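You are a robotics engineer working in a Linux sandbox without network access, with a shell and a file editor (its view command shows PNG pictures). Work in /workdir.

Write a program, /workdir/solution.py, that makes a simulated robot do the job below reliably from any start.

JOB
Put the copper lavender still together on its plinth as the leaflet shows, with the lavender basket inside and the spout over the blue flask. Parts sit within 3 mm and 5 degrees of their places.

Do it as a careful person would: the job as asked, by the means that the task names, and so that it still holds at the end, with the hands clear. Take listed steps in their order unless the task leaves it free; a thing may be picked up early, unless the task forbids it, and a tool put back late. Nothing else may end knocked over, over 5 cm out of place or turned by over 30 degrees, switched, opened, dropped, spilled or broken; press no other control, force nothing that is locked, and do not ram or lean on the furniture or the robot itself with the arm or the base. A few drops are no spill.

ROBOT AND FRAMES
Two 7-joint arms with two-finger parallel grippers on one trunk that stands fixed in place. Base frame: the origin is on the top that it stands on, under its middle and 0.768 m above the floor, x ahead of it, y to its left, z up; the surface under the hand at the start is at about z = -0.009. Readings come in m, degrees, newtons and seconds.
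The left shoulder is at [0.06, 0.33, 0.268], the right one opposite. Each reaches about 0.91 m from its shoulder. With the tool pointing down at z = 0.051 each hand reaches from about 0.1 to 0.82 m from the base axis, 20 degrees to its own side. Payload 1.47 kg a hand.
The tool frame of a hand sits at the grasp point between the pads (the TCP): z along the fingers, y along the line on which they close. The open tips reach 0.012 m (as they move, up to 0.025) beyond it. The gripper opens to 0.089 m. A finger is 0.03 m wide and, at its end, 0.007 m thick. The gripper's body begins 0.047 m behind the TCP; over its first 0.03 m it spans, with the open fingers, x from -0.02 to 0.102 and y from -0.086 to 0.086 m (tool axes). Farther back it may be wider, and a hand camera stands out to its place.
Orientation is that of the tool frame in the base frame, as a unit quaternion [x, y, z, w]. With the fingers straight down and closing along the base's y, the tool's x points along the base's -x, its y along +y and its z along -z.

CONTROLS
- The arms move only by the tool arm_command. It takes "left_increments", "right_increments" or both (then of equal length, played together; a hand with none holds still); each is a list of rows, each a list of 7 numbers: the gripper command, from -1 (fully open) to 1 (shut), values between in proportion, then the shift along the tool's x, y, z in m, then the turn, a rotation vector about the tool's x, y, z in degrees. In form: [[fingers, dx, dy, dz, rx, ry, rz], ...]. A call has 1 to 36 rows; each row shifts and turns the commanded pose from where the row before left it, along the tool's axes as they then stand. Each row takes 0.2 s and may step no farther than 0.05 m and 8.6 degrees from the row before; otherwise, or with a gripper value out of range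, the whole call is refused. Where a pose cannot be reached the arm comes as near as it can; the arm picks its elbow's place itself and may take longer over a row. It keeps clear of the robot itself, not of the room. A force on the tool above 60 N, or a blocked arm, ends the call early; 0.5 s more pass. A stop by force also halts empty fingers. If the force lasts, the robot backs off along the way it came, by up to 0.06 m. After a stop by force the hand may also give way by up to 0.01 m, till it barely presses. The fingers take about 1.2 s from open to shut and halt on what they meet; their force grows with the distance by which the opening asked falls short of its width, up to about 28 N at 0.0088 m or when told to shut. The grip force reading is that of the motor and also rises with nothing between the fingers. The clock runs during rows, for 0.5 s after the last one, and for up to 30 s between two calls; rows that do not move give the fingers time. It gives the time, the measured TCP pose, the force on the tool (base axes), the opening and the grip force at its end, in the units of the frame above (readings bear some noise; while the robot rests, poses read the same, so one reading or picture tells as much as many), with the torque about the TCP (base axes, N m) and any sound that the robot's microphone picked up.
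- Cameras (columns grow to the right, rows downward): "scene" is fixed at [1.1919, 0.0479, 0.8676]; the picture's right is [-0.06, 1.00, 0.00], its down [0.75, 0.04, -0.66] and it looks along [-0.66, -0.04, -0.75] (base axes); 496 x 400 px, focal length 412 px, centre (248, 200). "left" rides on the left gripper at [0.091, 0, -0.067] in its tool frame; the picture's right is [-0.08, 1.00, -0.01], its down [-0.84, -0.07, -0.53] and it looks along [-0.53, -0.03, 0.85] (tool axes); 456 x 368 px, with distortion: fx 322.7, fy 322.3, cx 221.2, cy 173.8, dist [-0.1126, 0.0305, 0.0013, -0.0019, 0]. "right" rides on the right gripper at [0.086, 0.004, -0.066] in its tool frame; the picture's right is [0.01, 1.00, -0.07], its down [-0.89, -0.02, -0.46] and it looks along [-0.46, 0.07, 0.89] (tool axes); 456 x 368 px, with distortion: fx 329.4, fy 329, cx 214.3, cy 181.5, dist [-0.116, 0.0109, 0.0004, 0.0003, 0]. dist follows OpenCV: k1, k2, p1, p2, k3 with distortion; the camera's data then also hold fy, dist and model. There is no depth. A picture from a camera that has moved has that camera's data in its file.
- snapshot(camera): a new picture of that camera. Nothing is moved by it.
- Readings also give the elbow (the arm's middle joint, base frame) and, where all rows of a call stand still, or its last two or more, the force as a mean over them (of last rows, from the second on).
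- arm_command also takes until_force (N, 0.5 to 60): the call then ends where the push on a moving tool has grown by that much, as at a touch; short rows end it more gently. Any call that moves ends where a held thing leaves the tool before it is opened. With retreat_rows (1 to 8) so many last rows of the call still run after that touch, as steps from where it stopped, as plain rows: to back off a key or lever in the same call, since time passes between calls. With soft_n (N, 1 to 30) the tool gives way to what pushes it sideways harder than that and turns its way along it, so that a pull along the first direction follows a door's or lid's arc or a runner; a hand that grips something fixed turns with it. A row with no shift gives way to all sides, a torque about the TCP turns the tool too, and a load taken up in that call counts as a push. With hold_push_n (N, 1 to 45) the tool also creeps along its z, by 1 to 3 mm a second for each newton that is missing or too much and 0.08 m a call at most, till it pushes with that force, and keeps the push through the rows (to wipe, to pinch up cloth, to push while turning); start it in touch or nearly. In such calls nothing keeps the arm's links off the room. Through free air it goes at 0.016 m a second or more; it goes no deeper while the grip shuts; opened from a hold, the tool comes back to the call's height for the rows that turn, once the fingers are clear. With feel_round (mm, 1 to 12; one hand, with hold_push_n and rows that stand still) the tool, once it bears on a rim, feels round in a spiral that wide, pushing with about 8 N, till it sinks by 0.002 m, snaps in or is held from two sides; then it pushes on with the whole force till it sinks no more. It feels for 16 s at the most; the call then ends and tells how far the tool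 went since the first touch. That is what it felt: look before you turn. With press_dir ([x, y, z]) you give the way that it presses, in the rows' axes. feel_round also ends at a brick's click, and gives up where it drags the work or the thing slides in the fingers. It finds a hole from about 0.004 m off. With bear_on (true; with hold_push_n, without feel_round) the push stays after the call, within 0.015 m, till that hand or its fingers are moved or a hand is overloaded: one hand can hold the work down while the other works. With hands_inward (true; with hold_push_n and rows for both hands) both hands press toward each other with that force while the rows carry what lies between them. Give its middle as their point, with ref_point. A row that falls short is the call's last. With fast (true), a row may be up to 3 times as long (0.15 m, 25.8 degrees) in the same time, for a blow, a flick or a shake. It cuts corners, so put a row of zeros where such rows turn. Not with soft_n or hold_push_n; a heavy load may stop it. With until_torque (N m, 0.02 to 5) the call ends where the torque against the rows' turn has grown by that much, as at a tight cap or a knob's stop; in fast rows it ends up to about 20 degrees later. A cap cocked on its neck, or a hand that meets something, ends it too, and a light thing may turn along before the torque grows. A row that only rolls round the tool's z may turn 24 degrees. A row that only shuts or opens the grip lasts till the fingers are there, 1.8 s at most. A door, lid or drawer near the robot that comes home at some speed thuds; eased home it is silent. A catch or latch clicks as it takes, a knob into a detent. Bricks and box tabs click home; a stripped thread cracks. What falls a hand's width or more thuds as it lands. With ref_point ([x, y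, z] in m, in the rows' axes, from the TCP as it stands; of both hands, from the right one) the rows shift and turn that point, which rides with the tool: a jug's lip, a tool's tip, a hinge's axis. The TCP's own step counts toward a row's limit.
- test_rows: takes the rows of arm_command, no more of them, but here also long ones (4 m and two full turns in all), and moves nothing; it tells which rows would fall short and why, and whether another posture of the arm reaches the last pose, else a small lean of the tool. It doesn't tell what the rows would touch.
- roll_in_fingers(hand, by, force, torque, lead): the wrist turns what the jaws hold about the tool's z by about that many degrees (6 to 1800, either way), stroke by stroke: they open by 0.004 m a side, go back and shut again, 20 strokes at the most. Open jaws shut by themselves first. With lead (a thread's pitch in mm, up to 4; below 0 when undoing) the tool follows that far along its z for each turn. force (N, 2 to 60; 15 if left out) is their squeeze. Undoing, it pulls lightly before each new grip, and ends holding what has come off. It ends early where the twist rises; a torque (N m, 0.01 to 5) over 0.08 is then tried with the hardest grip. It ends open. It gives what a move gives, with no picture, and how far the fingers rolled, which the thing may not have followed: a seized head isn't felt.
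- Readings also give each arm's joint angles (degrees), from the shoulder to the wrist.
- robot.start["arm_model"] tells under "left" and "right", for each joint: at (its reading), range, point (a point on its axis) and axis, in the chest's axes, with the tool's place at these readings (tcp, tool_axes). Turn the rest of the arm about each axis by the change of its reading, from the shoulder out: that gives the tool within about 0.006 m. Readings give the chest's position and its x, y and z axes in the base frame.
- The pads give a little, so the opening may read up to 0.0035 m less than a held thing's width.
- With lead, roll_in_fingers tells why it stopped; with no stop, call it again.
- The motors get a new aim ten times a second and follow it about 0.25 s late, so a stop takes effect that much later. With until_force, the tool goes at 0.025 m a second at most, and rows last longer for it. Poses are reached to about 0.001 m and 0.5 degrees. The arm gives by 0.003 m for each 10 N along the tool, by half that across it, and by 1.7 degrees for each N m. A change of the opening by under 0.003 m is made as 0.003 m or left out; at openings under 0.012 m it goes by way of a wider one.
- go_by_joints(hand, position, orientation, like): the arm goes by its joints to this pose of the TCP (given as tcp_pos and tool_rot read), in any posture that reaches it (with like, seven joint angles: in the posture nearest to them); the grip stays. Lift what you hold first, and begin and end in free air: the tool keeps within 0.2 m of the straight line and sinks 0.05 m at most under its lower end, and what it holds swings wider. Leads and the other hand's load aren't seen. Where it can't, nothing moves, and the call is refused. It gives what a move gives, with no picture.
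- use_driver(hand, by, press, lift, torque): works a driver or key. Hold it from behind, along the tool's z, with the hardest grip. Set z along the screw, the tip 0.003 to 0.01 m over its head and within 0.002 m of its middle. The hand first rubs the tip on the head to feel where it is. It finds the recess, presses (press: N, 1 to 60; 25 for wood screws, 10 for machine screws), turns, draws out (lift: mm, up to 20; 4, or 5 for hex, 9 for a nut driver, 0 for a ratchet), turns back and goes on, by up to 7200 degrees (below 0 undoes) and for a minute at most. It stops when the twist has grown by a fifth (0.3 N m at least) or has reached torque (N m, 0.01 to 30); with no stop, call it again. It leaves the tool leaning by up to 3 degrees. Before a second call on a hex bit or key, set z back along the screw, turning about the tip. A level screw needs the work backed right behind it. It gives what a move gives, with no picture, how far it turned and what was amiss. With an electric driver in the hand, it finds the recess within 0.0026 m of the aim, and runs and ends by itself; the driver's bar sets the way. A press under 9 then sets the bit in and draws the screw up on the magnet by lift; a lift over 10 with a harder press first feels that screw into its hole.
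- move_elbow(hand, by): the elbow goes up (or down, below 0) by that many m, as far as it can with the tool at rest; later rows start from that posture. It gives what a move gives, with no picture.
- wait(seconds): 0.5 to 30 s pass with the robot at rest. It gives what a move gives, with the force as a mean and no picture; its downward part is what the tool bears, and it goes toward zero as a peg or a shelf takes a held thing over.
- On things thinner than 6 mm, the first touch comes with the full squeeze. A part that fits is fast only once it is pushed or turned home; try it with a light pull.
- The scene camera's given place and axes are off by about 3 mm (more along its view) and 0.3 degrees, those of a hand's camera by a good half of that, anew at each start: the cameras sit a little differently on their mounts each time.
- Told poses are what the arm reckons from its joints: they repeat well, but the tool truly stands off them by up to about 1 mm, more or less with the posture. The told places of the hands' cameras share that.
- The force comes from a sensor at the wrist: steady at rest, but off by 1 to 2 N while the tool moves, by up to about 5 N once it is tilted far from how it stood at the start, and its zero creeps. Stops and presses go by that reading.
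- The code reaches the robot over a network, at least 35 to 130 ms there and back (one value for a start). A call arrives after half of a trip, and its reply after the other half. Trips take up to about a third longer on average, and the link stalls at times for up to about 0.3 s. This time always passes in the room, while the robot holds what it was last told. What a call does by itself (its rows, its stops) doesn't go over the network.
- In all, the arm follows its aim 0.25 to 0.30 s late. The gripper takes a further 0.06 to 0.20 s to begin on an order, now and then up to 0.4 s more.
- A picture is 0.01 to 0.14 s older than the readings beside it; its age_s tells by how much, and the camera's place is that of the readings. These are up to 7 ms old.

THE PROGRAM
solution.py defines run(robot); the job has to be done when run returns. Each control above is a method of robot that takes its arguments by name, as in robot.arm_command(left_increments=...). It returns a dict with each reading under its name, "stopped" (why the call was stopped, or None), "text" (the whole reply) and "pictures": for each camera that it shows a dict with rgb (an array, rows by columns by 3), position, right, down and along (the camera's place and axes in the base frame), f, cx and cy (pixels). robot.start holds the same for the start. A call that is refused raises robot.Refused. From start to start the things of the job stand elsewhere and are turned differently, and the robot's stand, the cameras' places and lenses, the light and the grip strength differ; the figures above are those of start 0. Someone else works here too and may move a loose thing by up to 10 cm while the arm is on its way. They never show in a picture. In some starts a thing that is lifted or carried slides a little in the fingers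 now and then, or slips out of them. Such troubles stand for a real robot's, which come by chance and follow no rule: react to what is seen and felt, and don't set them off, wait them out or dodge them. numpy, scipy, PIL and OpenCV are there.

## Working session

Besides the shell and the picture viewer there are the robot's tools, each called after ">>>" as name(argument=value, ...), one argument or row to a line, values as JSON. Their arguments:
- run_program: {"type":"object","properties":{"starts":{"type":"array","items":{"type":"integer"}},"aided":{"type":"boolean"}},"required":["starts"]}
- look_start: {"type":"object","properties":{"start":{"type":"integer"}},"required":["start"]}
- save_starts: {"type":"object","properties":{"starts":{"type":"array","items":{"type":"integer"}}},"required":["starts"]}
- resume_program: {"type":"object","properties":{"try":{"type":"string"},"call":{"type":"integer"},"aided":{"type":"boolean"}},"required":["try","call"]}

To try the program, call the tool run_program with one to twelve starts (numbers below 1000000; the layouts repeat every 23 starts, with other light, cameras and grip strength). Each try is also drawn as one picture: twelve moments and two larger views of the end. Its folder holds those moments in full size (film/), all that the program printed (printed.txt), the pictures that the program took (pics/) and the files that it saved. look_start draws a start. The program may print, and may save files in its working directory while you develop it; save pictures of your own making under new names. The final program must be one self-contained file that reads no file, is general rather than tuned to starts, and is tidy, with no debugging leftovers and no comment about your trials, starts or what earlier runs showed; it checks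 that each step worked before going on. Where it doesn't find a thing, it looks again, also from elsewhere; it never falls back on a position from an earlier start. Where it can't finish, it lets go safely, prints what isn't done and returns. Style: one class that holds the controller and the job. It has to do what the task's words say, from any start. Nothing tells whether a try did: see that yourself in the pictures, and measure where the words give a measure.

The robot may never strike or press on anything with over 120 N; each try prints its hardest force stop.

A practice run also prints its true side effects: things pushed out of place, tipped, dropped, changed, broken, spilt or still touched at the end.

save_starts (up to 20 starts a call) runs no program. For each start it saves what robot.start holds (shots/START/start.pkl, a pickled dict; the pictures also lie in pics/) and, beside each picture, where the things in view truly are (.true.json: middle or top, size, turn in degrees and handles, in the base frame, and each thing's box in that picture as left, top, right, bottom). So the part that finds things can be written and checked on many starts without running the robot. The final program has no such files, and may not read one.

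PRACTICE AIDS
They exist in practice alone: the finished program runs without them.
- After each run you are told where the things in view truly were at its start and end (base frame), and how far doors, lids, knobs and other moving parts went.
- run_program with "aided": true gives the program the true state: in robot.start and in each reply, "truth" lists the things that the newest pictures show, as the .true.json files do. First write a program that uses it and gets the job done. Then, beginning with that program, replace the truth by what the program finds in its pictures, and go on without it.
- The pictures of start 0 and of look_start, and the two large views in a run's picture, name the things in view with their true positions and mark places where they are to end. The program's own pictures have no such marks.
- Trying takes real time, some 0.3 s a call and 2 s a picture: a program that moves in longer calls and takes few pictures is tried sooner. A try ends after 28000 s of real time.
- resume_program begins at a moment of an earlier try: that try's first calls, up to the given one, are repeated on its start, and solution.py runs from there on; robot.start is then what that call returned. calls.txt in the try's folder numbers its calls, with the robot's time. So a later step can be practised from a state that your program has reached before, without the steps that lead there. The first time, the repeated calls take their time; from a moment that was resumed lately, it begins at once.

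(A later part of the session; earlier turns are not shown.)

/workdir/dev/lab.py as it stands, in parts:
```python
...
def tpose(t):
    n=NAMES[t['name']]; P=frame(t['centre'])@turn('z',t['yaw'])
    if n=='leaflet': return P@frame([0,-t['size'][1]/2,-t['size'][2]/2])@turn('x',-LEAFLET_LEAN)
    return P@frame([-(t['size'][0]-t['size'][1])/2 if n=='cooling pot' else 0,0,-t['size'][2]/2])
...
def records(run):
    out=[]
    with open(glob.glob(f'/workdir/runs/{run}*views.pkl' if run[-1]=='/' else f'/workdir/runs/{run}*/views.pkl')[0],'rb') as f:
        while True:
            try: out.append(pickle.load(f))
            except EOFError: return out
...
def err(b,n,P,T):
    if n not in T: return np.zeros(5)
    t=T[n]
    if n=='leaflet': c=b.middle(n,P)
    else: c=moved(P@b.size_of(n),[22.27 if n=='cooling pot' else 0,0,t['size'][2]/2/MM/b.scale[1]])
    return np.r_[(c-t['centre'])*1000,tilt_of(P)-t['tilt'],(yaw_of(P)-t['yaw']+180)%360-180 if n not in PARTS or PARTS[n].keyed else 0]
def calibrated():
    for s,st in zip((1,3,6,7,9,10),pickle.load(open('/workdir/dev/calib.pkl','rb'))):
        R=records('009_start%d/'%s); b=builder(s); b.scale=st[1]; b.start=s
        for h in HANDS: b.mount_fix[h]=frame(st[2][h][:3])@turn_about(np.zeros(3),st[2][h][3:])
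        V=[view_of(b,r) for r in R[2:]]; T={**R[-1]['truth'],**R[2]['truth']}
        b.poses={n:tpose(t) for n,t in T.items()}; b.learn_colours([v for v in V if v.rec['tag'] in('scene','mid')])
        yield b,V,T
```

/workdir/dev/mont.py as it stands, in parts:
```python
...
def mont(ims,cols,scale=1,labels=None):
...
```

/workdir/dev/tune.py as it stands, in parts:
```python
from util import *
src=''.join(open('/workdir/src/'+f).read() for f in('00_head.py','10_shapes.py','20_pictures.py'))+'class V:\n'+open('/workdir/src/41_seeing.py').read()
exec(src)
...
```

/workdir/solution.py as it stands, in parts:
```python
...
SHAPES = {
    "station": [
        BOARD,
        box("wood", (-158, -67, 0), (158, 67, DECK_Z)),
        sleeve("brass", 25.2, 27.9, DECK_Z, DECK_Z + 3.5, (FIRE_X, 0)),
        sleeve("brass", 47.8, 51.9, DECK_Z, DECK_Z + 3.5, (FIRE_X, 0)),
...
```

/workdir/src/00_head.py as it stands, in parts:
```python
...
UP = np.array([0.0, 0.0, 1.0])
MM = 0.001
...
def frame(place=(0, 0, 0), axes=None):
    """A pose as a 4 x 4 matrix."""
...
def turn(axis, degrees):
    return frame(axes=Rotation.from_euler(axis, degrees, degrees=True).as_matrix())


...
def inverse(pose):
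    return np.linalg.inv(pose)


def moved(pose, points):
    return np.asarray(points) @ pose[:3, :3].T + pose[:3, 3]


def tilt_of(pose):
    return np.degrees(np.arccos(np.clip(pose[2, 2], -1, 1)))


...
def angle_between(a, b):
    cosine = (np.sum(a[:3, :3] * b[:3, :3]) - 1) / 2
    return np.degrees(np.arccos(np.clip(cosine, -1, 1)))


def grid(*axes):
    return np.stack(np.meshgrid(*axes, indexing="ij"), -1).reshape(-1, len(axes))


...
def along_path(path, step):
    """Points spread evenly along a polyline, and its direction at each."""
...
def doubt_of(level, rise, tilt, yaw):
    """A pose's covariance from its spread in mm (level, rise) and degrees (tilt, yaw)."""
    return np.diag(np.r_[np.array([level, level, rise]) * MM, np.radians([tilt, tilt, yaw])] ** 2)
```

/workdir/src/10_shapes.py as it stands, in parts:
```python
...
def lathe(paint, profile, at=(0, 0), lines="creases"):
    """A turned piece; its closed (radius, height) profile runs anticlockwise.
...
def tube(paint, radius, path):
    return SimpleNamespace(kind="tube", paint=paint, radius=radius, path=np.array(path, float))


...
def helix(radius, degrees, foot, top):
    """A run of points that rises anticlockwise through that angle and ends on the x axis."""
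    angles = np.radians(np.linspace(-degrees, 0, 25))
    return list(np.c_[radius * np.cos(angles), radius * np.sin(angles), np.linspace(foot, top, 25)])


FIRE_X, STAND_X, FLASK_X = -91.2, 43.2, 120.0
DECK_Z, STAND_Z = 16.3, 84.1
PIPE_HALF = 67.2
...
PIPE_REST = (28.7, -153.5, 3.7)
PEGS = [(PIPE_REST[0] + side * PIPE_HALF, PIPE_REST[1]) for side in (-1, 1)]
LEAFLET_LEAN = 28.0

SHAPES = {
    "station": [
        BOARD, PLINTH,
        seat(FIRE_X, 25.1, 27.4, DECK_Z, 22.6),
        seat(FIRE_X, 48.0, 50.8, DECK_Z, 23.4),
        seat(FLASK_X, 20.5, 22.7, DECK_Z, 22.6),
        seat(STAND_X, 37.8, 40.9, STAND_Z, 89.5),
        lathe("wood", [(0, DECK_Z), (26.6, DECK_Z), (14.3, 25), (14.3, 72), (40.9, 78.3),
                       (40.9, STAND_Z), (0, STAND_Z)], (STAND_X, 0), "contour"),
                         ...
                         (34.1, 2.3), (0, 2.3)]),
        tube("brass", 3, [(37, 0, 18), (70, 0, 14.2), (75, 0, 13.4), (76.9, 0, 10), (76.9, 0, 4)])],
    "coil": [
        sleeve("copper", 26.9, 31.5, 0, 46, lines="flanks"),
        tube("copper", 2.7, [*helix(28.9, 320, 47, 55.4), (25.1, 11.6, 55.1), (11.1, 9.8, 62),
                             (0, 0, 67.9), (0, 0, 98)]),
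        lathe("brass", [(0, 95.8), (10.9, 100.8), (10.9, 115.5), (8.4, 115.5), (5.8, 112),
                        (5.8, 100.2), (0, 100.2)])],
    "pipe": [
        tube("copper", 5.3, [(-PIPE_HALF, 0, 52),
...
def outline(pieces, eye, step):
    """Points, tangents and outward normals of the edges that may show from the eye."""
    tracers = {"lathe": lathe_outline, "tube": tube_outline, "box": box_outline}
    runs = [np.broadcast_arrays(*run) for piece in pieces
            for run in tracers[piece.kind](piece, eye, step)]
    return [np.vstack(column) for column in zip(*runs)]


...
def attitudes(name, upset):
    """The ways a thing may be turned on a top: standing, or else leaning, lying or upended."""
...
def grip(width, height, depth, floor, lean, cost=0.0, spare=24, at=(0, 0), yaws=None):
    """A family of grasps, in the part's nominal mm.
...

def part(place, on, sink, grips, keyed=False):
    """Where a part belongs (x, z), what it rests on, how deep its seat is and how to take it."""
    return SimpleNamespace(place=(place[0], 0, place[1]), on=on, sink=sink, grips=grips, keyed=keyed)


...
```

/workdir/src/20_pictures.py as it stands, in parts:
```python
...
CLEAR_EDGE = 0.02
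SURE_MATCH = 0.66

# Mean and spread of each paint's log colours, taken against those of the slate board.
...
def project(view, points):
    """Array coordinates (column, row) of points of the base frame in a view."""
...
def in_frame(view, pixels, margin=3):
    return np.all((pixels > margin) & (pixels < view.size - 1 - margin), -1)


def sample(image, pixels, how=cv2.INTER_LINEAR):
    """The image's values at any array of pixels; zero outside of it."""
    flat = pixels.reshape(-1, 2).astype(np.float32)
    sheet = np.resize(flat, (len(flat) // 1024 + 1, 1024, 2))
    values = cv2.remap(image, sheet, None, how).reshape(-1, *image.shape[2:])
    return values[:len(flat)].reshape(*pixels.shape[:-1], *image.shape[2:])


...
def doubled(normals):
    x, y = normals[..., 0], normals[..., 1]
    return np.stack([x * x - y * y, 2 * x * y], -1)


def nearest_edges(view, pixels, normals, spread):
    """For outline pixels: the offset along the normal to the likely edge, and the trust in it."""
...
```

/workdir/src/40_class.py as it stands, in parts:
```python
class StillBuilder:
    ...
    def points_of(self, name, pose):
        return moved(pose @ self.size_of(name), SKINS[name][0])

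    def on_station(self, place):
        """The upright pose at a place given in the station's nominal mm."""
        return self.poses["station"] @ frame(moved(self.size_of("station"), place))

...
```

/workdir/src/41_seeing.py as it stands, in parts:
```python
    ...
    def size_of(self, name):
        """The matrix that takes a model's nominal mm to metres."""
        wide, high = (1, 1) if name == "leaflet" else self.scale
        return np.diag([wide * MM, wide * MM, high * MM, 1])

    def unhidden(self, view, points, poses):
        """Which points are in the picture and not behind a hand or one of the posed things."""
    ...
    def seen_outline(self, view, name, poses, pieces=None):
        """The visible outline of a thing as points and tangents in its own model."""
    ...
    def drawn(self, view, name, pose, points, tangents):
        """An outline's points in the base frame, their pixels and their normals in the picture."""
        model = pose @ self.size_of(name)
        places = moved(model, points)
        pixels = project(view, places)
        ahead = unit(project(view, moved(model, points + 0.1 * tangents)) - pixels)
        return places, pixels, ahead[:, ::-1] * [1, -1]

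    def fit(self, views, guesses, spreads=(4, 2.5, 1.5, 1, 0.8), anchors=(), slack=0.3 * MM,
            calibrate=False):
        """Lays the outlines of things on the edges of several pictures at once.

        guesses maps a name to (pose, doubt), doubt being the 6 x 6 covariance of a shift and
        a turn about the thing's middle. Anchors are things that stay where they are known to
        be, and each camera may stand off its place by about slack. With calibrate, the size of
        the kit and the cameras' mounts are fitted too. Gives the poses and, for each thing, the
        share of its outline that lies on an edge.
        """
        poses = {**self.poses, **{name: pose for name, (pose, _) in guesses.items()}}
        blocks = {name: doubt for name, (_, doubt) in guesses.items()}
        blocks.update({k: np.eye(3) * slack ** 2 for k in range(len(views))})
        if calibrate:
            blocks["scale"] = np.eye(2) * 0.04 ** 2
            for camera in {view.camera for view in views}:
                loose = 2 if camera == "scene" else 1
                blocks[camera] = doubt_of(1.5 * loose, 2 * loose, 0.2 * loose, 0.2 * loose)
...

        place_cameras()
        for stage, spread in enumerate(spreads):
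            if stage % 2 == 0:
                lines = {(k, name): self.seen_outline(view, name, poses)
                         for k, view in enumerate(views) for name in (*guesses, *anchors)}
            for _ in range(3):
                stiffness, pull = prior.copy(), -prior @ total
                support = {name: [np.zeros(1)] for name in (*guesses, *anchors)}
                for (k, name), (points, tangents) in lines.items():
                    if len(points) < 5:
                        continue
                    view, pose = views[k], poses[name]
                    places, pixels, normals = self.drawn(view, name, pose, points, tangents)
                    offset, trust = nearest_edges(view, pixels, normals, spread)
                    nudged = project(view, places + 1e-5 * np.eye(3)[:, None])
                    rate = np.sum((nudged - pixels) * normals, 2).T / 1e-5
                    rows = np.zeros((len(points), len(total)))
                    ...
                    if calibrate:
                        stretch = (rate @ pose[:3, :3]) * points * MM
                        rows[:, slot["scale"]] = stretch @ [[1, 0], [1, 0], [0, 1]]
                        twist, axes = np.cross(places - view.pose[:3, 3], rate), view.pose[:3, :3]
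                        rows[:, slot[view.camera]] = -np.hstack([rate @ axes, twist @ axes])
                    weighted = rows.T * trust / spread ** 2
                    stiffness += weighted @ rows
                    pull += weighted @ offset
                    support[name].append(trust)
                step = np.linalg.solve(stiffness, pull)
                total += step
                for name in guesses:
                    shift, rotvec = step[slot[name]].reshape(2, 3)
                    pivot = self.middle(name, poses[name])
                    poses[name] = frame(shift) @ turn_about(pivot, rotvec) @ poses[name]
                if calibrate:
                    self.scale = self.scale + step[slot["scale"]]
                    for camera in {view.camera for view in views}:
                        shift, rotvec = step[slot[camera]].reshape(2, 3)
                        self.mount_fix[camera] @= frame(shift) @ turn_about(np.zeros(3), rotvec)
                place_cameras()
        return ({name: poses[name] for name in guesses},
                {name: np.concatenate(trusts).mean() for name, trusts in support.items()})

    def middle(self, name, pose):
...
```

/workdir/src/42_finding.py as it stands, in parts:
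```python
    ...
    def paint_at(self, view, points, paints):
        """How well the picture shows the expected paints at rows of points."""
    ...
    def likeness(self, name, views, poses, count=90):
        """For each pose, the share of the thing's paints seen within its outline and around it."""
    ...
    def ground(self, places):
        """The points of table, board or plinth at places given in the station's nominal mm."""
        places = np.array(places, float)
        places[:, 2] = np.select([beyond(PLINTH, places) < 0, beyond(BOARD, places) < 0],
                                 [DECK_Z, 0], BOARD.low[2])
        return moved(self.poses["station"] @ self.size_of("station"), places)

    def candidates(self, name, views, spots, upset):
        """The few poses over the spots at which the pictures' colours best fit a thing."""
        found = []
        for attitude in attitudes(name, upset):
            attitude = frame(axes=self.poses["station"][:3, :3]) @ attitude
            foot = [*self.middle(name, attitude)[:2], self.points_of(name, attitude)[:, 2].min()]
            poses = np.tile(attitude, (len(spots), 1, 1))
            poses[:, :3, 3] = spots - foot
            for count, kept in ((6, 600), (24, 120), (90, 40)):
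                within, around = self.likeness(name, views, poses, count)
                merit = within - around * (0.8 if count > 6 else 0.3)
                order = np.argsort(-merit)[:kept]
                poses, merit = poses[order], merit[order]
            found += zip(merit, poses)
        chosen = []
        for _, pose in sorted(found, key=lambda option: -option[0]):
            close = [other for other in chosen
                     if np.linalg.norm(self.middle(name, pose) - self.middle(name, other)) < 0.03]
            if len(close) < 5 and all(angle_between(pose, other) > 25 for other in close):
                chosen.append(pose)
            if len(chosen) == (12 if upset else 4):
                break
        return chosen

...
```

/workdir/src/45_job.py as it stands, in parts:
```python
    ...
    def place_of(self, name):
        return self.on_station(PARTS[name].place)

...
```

```bash
cd /workdir/dev; cat > t.py <<'EOF'
from lab import *
D=[]
path=SHAPES['coil'][1].path; lead=[tube('copper',2.7,path[24:-1])]; hel=[tube('copper',2.7,path[:25])]
for b,V,T in calibrated():
    n='coil'; W=[v for v in V if v.rec['tag']=='part:coil']; P0=tpose(W[-1].rec['truth'][n])
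    P=b.fit(W,{n:(P0@turn('z',140),doubt_of(3,2,2,.01))},(4,2.5,1.5,1,.7))[0][n]@turn('z',-140)
    F=[]
    for v in W:
      f=[]
      for y in range(-180,180,3):
        Q=P@turn('z',y); poses={**b.poses,n:Q}; r=[]
        for pc in(lead,hel):
            L=b.seen_outline(v,n,poses,pc)
            if not len(L[0]): r+=[0,0]; continue
            _,px,nr=b.drawn(v,n,Q,*L); e=sample(v.edges,px); al=(e*doubled(nr)).sum(1)/(np.linalg.norm(e,axis=1)+.3)
            r+=[np.sum(nearest_edges(v,px,nr,1.2)[1]*np.maximum(al,0)**4-.2),np.sum(al)]
        X=moved(Q@b.size_of(n),along_path(lead[0].path,1)[0]); sh=b.unhidden(v,X,poses)
        r.append((b.paint_at(v,X[None,sh],np.full(sh.sum(),'copper'))[0]-.5)*sh.sum() if sh.any() else 0)
        f.append(r)
      F.append(f)
    F=np.array(F); D.append(F)
    print(b.start,err(b,n,P,W[-1].rec['truth']),*[F[i].argmax(0)*3-180 for i in range(3)],'|',F[:2].sum(0).argmax(0)*3-180,F.sum(0).argmax(0)*3-180)
EOF
python3 t.py
```

```text
1 [0.18 0.8  0.2  0.22 0.  ] [-141 -141  -24  -24   63] [  3   9 -21 -21  78] [-153 -138    0    3   45] | [   3 -174  -21  -15   63] [   3 -144  -15   -6   -3]
3 [0.86 0.12 1.15 0.18 0.  ] [   3    0   -9 -114    6] [  0   3 144  -6  30] [ -6   9  18 -21  81] | [ 0  3 12 -9 -6] [ 0  3 12 -6 -6]
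6 [ 0.97 -0.34  0.79  0.44  0.  ] [  0   0  -3 -81   0] [  0   0   6   6 -96] [  3 159 -12 -12  -3] | [ 0  0 12 -9 -3] [ 0  0 -3 -9 -3]
7 [-0.32  0.13  0.43  0.14 -0.  ] [  3   0 -36  -6  30] [3 3 3 6 0] [  -3 -138    6  -30   -3] | [ 3  0 -6  6  6] [ 0  3 -3  6  3]
9 [ 0.07 -0.31  0.43  0.23 -0.  ] [ -78 -147    0  -18   48] [  0   3  18  24 -99] [-156 -156    9  -57    0] | [ 0  3  0 21 48] [ 0  0  0 -6 45]
10 [-0.99  0.54  0.46  0.7  -0.  ] [-30 150 -27 -27 -72] [ 15  -3 -12  -9  87] [-174 -159   -9  -18   18] | [  0 144 -12  -9 -54] [  0 165 -12  -9   6]
```

```bash
cd /workdir && python3 - <<'EOF'
s=open('src/10_shapes.py').read()
s=s.replace('''        tube("copper", 2.7, [*helix(28.9, 320, 47, 55.4), (25.1, 11.6, 55.1), (11.1, 9.8, 62),
                             (0, 0, 67.9), (0, 0, 98)]),
        lathe("brass", [(0, 95.8), (10.9, 100.8), (10.9, 115.5), (8.4, 115.5), (5.8, 112),
                        (5.8, 100.2), (0, 100.2)])],
''','''        tube("copper", 2.7, helix(28.9, 320, 47, 55.4)),
        tube("copper", 2.7, [(0, 0, 67.9), (0, 0, 98)]),
        lathe("brass", [(0, 95.8), (10.9, 100.8), (10.9, 115.5), (8.4, 115.5), (5.8, 112),
                        (5.8, 100.2), (0, 100.2)]),
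        POINTERS["coil"]],
''')
s=s.replace('''        tube("brass", 3, [(37, 0, 18), (70, 0, 14.2), (75, 0, 13.4), (76.9, 0, 10), (76.9, 0, 4)])],
''','''        POINTERS["cooling pot"]],
''')
s=s.replace('''LEAFLET_LEAN = 28.0

''','''LEAFLET_LEAN = 28.0

# The spout and the coil's lead-in show which way these otherwise round parts are turned.
POINTERS = {
    "cooling pot": tube("brass", 3, [(37, 0, 18), (70, 0, 14.2), (75, 0, 13.4), (76.9, 0, 10),
                                     (76.9, 0, 4)]),
    "coil": tube("copper", 2.7, [(28.9, 0, 55.4), (25.1, 11.6, 55.1), (11.1, 9.8, 62), (0, 0, 67.9)]),
}

''')
a=s.index("def part(place")
s=s[:a]+'''def part(x, z, on, sink, *grips):
    """Where a part belongs, what it rests on, how far it goes down into that and how to take it."""
    return SimpleNamespace(place=(x, 0, z), on=on, sink=sink, grips=grips)


BOILER_Z = DECK_Z + 45.0
COLUMN_Z = BOILER_Z + 65.5
COIL_Z = STAND_Z + 3.0

# In the leaflet's order.
PARTS = {
    "burner": part(FIRE_X, DECK_Z, "station", 7, grip(47.4, 13.5, 4.5, 9, 130)),
    "fire ring": part(FIRE_X, DECK_Z, "station", 35, grip(5.9, 40, 14, 22, 45, at=(0, 43.3))),
    "boiler": part(FIRE_X, BOILER_Z, "fire ring", 9, grip(55.8, 69, 7, 62, 55)),
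    "column": part(FIRE_X, COLUMN_Z, "boiler", 12, grip(55.8, 46, 14, 20, 130)),
    "basket": part(FIRE_X, COLUMN_Z + 12.5, "column", 52,
                   grip(13.3, 60, 5.5, 54.5, 30), grip(45, 18, 8, 4, 130, cost=3)),
    "dome": part(FIRE_X, COLUMN_Z + 53, "column", 26,
                 grip(21.5, 69, 7, 61.5, 30), grip(72, 29, 9, 14, 130, cost=3)),
    "flask": part(FLASK_X, DECK_Z, "station", 7, grip(37.5, 20, 8, 9, 130)),
    "cooling pot": part(STAND_X, STAND_Z, "station", 6, grip(72.5, 54, 14, 28, 130)),
    "coil": part(STAND_X, COIL_Z, "cooling pot", 69,
                 grip(21.6, 108, 9, 80, 45), grip(62, 30, 10, 4, 130, cost=3)),
    "pipe": part(FIRE_X + PIPE_HALF, COIL_Z + 102, "coil", 18,
                 grip(10.6, 86, 10, 60, 30, yaws=(0, 180)),
                 grip(10.6, 50, 2, 25, 90, cost=6, at=(PIPE_HALF, 0), yaws=(90, 270))),
}
KEYED = ("cooling pot", "coil", "pipe")


'''
open('src/10_shapes.py','w').write(s)
s=open('src/20_pictures.py').read()
s=s.replace("SURE_MATCH = 0.66\n","POOR_MATCH, FAIR_MATCH = 0.3, 0.42\n")
s=s.rstrip('\n')+'''


def on_edges(view, pixels, normals, spread):
    """From 0 to 1, how well each outline pixel lies on an edge that runs its way."""
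    field = sample(view.edges, pixels)
    aligned = np.sum(field * doubled(normals), 1) / (np.linalg.norm(field, axis=1) + 0.3)
    return nearest_edges(view, pixels, normals, spread)[1] * np.maximum(aligned, 0) ** 4


'''
open('src/20_pictures.py','w').write(s)

s=open('src/42_finding.py').read()
a=s.index("    def candidates(")
s=s[:a]+'''    def likely_spots(self, name, views, near):
        """The spots on or about the board above which the pictures show a thing's colour."""
        if name == "leaflet":
            return self.ground(grid(np.arange(-600, 601, 12), np.arange(150, 500, 12), [0]))
        spots = self.ground(grid(np.arange(-650, 651, 7), np.arange(-320, 450, 7), [0]))
        if near is not None:
            spots = spots[np.linalg.norm((spots - near)[:, :2], axis=1) < 0.16]
        shares, counts = np.zeros((2, len(spots)))
        points = spots[:, None] + grid((-12, 0, 12), (-12, 0, 12), (8, 35)) * MM * (
            (4, 4, 1) if name in ("fire ring", "pipe") else (2, 2, 1) if name == "coil" else 1)
        for view in views:
            shown = self.unhidden(view, spots + 0.02 * UP, {})
            counts += shown
            if shown.any():
                shares[shown] += self.paint_at(view, points[shown], np.full(18, SHAPES[name][0].paint))
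        return spots[np.argsort(-shares / (counts + 0.3))[:4000 if name == "pipe" else 1500]]

    def candidates(self, name, views, spots, upset):
        """The few poses over the spots at which the pictures' colours best fit a thing."""
        taken = [self.middle(other, pose) for other, pose in self.poses.items()
                 if other in PARTS and other not in (name, "pipe")]
        found = []
        for attitude in attitudes(name, upset):
            attitude = frame(axes=self.poses["station"][:3, :3]) @ attitude
            foot = [*self.middle(name, attitude)[:2], self.points_of(name, attitude)[:, 2].min()]
            poses = np.tile(attitude, (len(spots), 1, 1))
            poses[:, :3, 3] = spots - foot
            for count, kept in ((10, 300), (30, 80), (90, 40)):
                within, around = self.likeness(name, views, poses, count)
                merit = within - around * (0.8 if count > 10 else 0.3)
                order = np.argsort(-merit)[:kept]
                poses, merit = poses[order], merit[order]
            found += zip(merit, poses)
        chosen = []
        for _, pose in sorted(found, key=lambda option: -option[0]):
            middle = self.middle(name, pose)
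            close = [other for other in chosen if np.linalg.norm(middle - self.middle(name, other)) < 0.03]
            if (len(close) < 6 and all(angle_between(pose, other) > 25 for other in close)
                    and all(np.linalg.norm((middle - other)[:2]) > 0.03 for other in taken)):
                chosen.append(pose)
            if len(chosen) == (12 if upset else 4):
                break
        return chosen

    def agreement(self, name, views, pose, pieces=None, spread=0.7):
        """How well each visible point of a thing's outline lies on an edge."""
        shares = [np.zeros(1)]
        for view in views:
            lines = self.seen_outline(view, name, {**self.poses, name: pose}, pieces)
            if len(lines[0]):
                shares.append(on_edges(view, *self.drawn(view, name, pose, *lines)[1:], spread))
        return np.concatenate(shares)

    def spun(self, name, views, pose, span=180):
        """A round part's pose, turned about its axis until its pointer lies on edges."""
        return max((pose @ turn("z", yaw) for yaw in np.arange(-span, span, min(4, span / 12))),
                   key=lambda spun: np.sum(self.agreement(name, views, spun, [POINTERS[name]], 1.2) - 0.2))

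    def match(self, name, views, pose, doubt, spin=0, **options):
        """Fits a thing from a guess. Quality runs from 0 to 1; evidence grows with the outline."""
        views = [view for view in views if in_frame(view, project(view, self.middle(name, pose)), -20)]
        pose = self.fit(views, {name: (pose, doubt)}, (6, 4, 2.5, 1.5, 1, 0.7), **options)[name]
        if spin and name in POINTERS:
            pose = self.spun(name, views, pose, spin)
            pose = self.fit(views, {name: (pose, doubt_of(2, 2, 2, 0.5))}, (1, 0.7), **options)[name]
        shares = self.agreement(name, views, pose) * min(1, self.likeness(name, views, [pose])[0, 0] / 0.2)
        fineness = sum(view.focal[0] / np.linalg.norm((view.pose - pose)[:3, 3]) for view in views)
        return SimpleNamespace(pose=pose, quality=shares.sum() / (len(shares) + 5),
                               evidence=np.sum(shares - POOR_MATCH) / (fineness + 300))

    def search(self, name, views, near=None):
        """The best match for a thing in any attitude: anywhere, or else near a point."""
        spots = self.likely_spots(name, views, near)
        guesses = self.candidates(name, views, spots, True)
        if name in PARTS:
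            guesses += self.candidates(name, views, spots, False) + [self.place_of(name)]
        if name == "pipe":
            guesses.append(self.on_station(PIPE_REST))

        def merit(match):
            points = self.points_of(name, match.pose)[::5]
            below = self.ground(moved(inverse(self.poses["station"] @ self.size_of("station")), points))
            sunk = np.mean(points[:, 2] < below[:, 2] - 6 * MM) > 0.01 and name in PARTS
            return -1 if sunk else match.evidence * match.quality * (1.4 if tilt_of(match.pose) < 35 else 1)

        best = max((self.match(name, views, pose, doubt_of(6, 3, 12, 12)) for pose in guesses), key=merit)
        return self.match(name, views, best.pose, doubt_of(3, 2, 3, 3), spin=180)

'''
open('src/42_finding.py','w').write(s)
s=open('src/41_seeing.py').read()
s=s.replace('''are fitted too. Gives the poses and, for each thing, the
        share of its outline that lies on an edge.
''','''are fitted too.
''')
s=s.replace("                support = {name: [np.zeros(1)] for name in (*guesses, *anchors)}\n","").replace("                    support[name].append(trust)\n","")
s=s.replace('''        return ({name: poses[name] for name in guesses},
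                {name: np.concatenate(trusts).mean() for name, trusts in support.items()})
''','''        return {name: poses[name] for name in guesses}
''')
open('src/41_seeing.py','w').write(s)
EOF
sed -i 's/PARTS\[n\].keyed/n in KEYED/' dev/lab.py dev/hooks.py
cd dev; cat > t.py <<'EOF'
from lab import *
np.set_printoptions(precision=0)
R=records('009_start9/'); print([(r['tag'],r['truth']['coil']['centre'][0]) for r,q in zip(R[3:],R[2:]) if r['truth']['coil']['centre']!=q['truth']['coil']['centre']])
for b,V,T in calibrated():
    b.poses={'station':b.poses['station']}; W=[v for v in V if v.rec['tag'] in('scene','mid')]; print(b.start,end='')
    for n in ('leaflet',*PARTS):
        t0=time.time(); m=b.search(n,W); b.poses[n]=m.pose
        print(' ',n[:6],np.int32(err(b,n,m.pose,T).round()),'%.2f %.0fs'%(m.quality,time.time()-t0),end='')
    print(flush=True)
EOF
python3 t.py
```

```text
[('part:basket', 0.745)]
1  leafle [ 15 -18   6  31   0] 0.85 2s  burner [0 0 0 0 0] 0.61 3s  fire r [ 0 -1  1  0  0] 0.63 4s  boiler [ 0 -1  0  0  0] 0.73 5s  column [ 0 -1 -1  1  0] 0.47 5s  basket [ 0 -1  0  0  0] 0.60 4s  dome [ 1 -1  0  0  0] 0.50 5s  flask [ 1 -1  0  1  0] 0.57 4s  coolin [ 1  0  1  0 -1] 0.59 5s  coil [0 0 1 0 3] 0.51 5s  pipe [ 1 -5 -5  7  2] 0.66 19s
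3  leafle [ 13 -24   5  31   0] 0.79 3s  burner [0 0 1 1 0] 0.61 4s  fire r [-2  0  0  1  0] 0.62 4s  boiler [ 0 -1  1  0  0] 0.67 5s  column [ 0  1 -1  1  0] 0.51 4s  basket [0 0 1 1 0] 0.53 4s  dome [-1  1  0  0  0] 0.52 4s  flask [0 0 2 1 0] 0.64 4s  coolin [0 1 1 1 0] 0.57 5s  coil [  0   0  -5   3 103] 0.33 4s  pipe [-5 -2 -4  3 -1] 0.59 16s
6  leafle [ 11 -21   3  31  -1] 0.84 2s  burner [ 0 -1  0  0  0] 0.62 4s  fire r [ 0 -2 -2  1  0] 0.59 3s  boiler [0 0 1 0 0] 0.65 5s  column [0 0 2 1 0] 0.54 4s  basket [ 1 -1  3  1  0] 0.45 3s  dome [ 0 -1  1  1  0] 0.60 4s  flask [ 0 -1  1  0  0] 0.61 4s  coolin [-1  0  0  0  0] 0.61 4s  coil [ 0 -1  1  0  0] 0.51 4s  pipe [-1  0  1  1  0] 0.51 16s
7  leafle [ 18 -10   6  31   0] 0.84 2s  burner [0 0 1 8 0] 0.51 3s  fire r [-1  0  1  0  0] 0.74 3s  boiler [0 1 0 0 0] 0.72 5s  column [-1  0  0  0  0] 0.58 4s  basket [0 0 0 0 0] 0.52 3s  dome [-1  0  1  0  0] 0.63 4s  flask [-1  0  1  0  0] 0.59 4s  coolin [-2  0  1  0  0] 0.63 4s  coil [-1  0 -1  0 -3] 0.50 5s  pipe [7 3 3 8 1] 0.63 15s
9  leafle [19 -5 10 31  0] 0.86 2s  burner [-1  0  1  1  0] 0.56 4s  fire r [-1  0 -2  0  0] 0.57 3s  boiler [0 1 0 0 0] 0.67 5s  column [180 278 132  19   0] 0.01 4s  basket [0 2 2 1 0] 0.45 3s  dome [ 1 -1 -1  0  0] 0.47 4s  flask [0 1 1 1 0] 0.53 3s  coolin [-1  2  1  0  0] 0.55 4s  coil [-1  1  0  0  0] 0.50 4s  pipe [  -3   -4  -10   23 -179] 0.44 15s
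10  leafle [ 17 -20   8  29   0] 0.86 2s  burner [-1  1  1  3  0] 0.66 3s  fire r [-1 -1 -1  0  0] 0.65 3s  boiler [-2  0  0  0  0] 0.65 4s  column [ 0  0 -1  1  0] 0.53 4s  basket [ 0  1 -1  0  0] 0.53 3s  dome [ 0  0 -1  0  0] 0.61 4s  flask [0 0 0 0 0] 0.63 3s  coolin [-1 -1  0  0  0] 0.54 4s  coil [ -2   0   0   0 -86] 0.46 4s  pipe [-2  0  0  3  0] 0.61 14s
```

```bash
cd /workdir && sed -i 's/LEAFLET_LEAN = 28.0/LEAFLET_LEAN = 31.0/' src/10_shapes.py && cd dev && cat > t.py <<'EOF'
from lab import *
for b,V,T in calibrated():
    if b.start!=9: continue
    W=[v for v in V if v.rec['tag'] in('scene','mid')]; n='column'; P=b.poses.pop(n); b.poses.pop('dome');b.poses.pop('cooling pot');b.poses.pop('coil')
    print(b.likeness(n,W,[P]).T,b.paints['table'])
    sp=b.likely_spots(n,W,None); print(np.linalg.norm(sp-P[:3,3],axis=1).min())
    for c in b.candidates(n,W,sp,False): print(c[:3,3],b.likeness(n,W,[c]).T)
    ims=[v.rgb[:,:,::-1] for v in W[:4]]+[np.uint8(255*np.dstack([v.paints['wood'],v.paints['table'],v.paints['copper']])) for v in W[:4]]
    cv2.imwrite('../v/a.png',mont([np.ascontiguousarray(i) for i in ims],4,.7))
EOF
python3 t.py
```

```text
[[0.48 0.31]] (array([ 0.55, -0.18, -0.4 ]), array([0.12, 0.12, 0.3 ]))
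0.0035377262471567353
[ 0.23 -0.24  0.01] [[0.62 0.42]]
[0.7  0.31 0.01] [[0.61 0.5 ]]
[0.77 0.2  0.01] [[0.48 0.36]]
[ 0.14 -0.26  0.01] [[0.46 0.33]]
```

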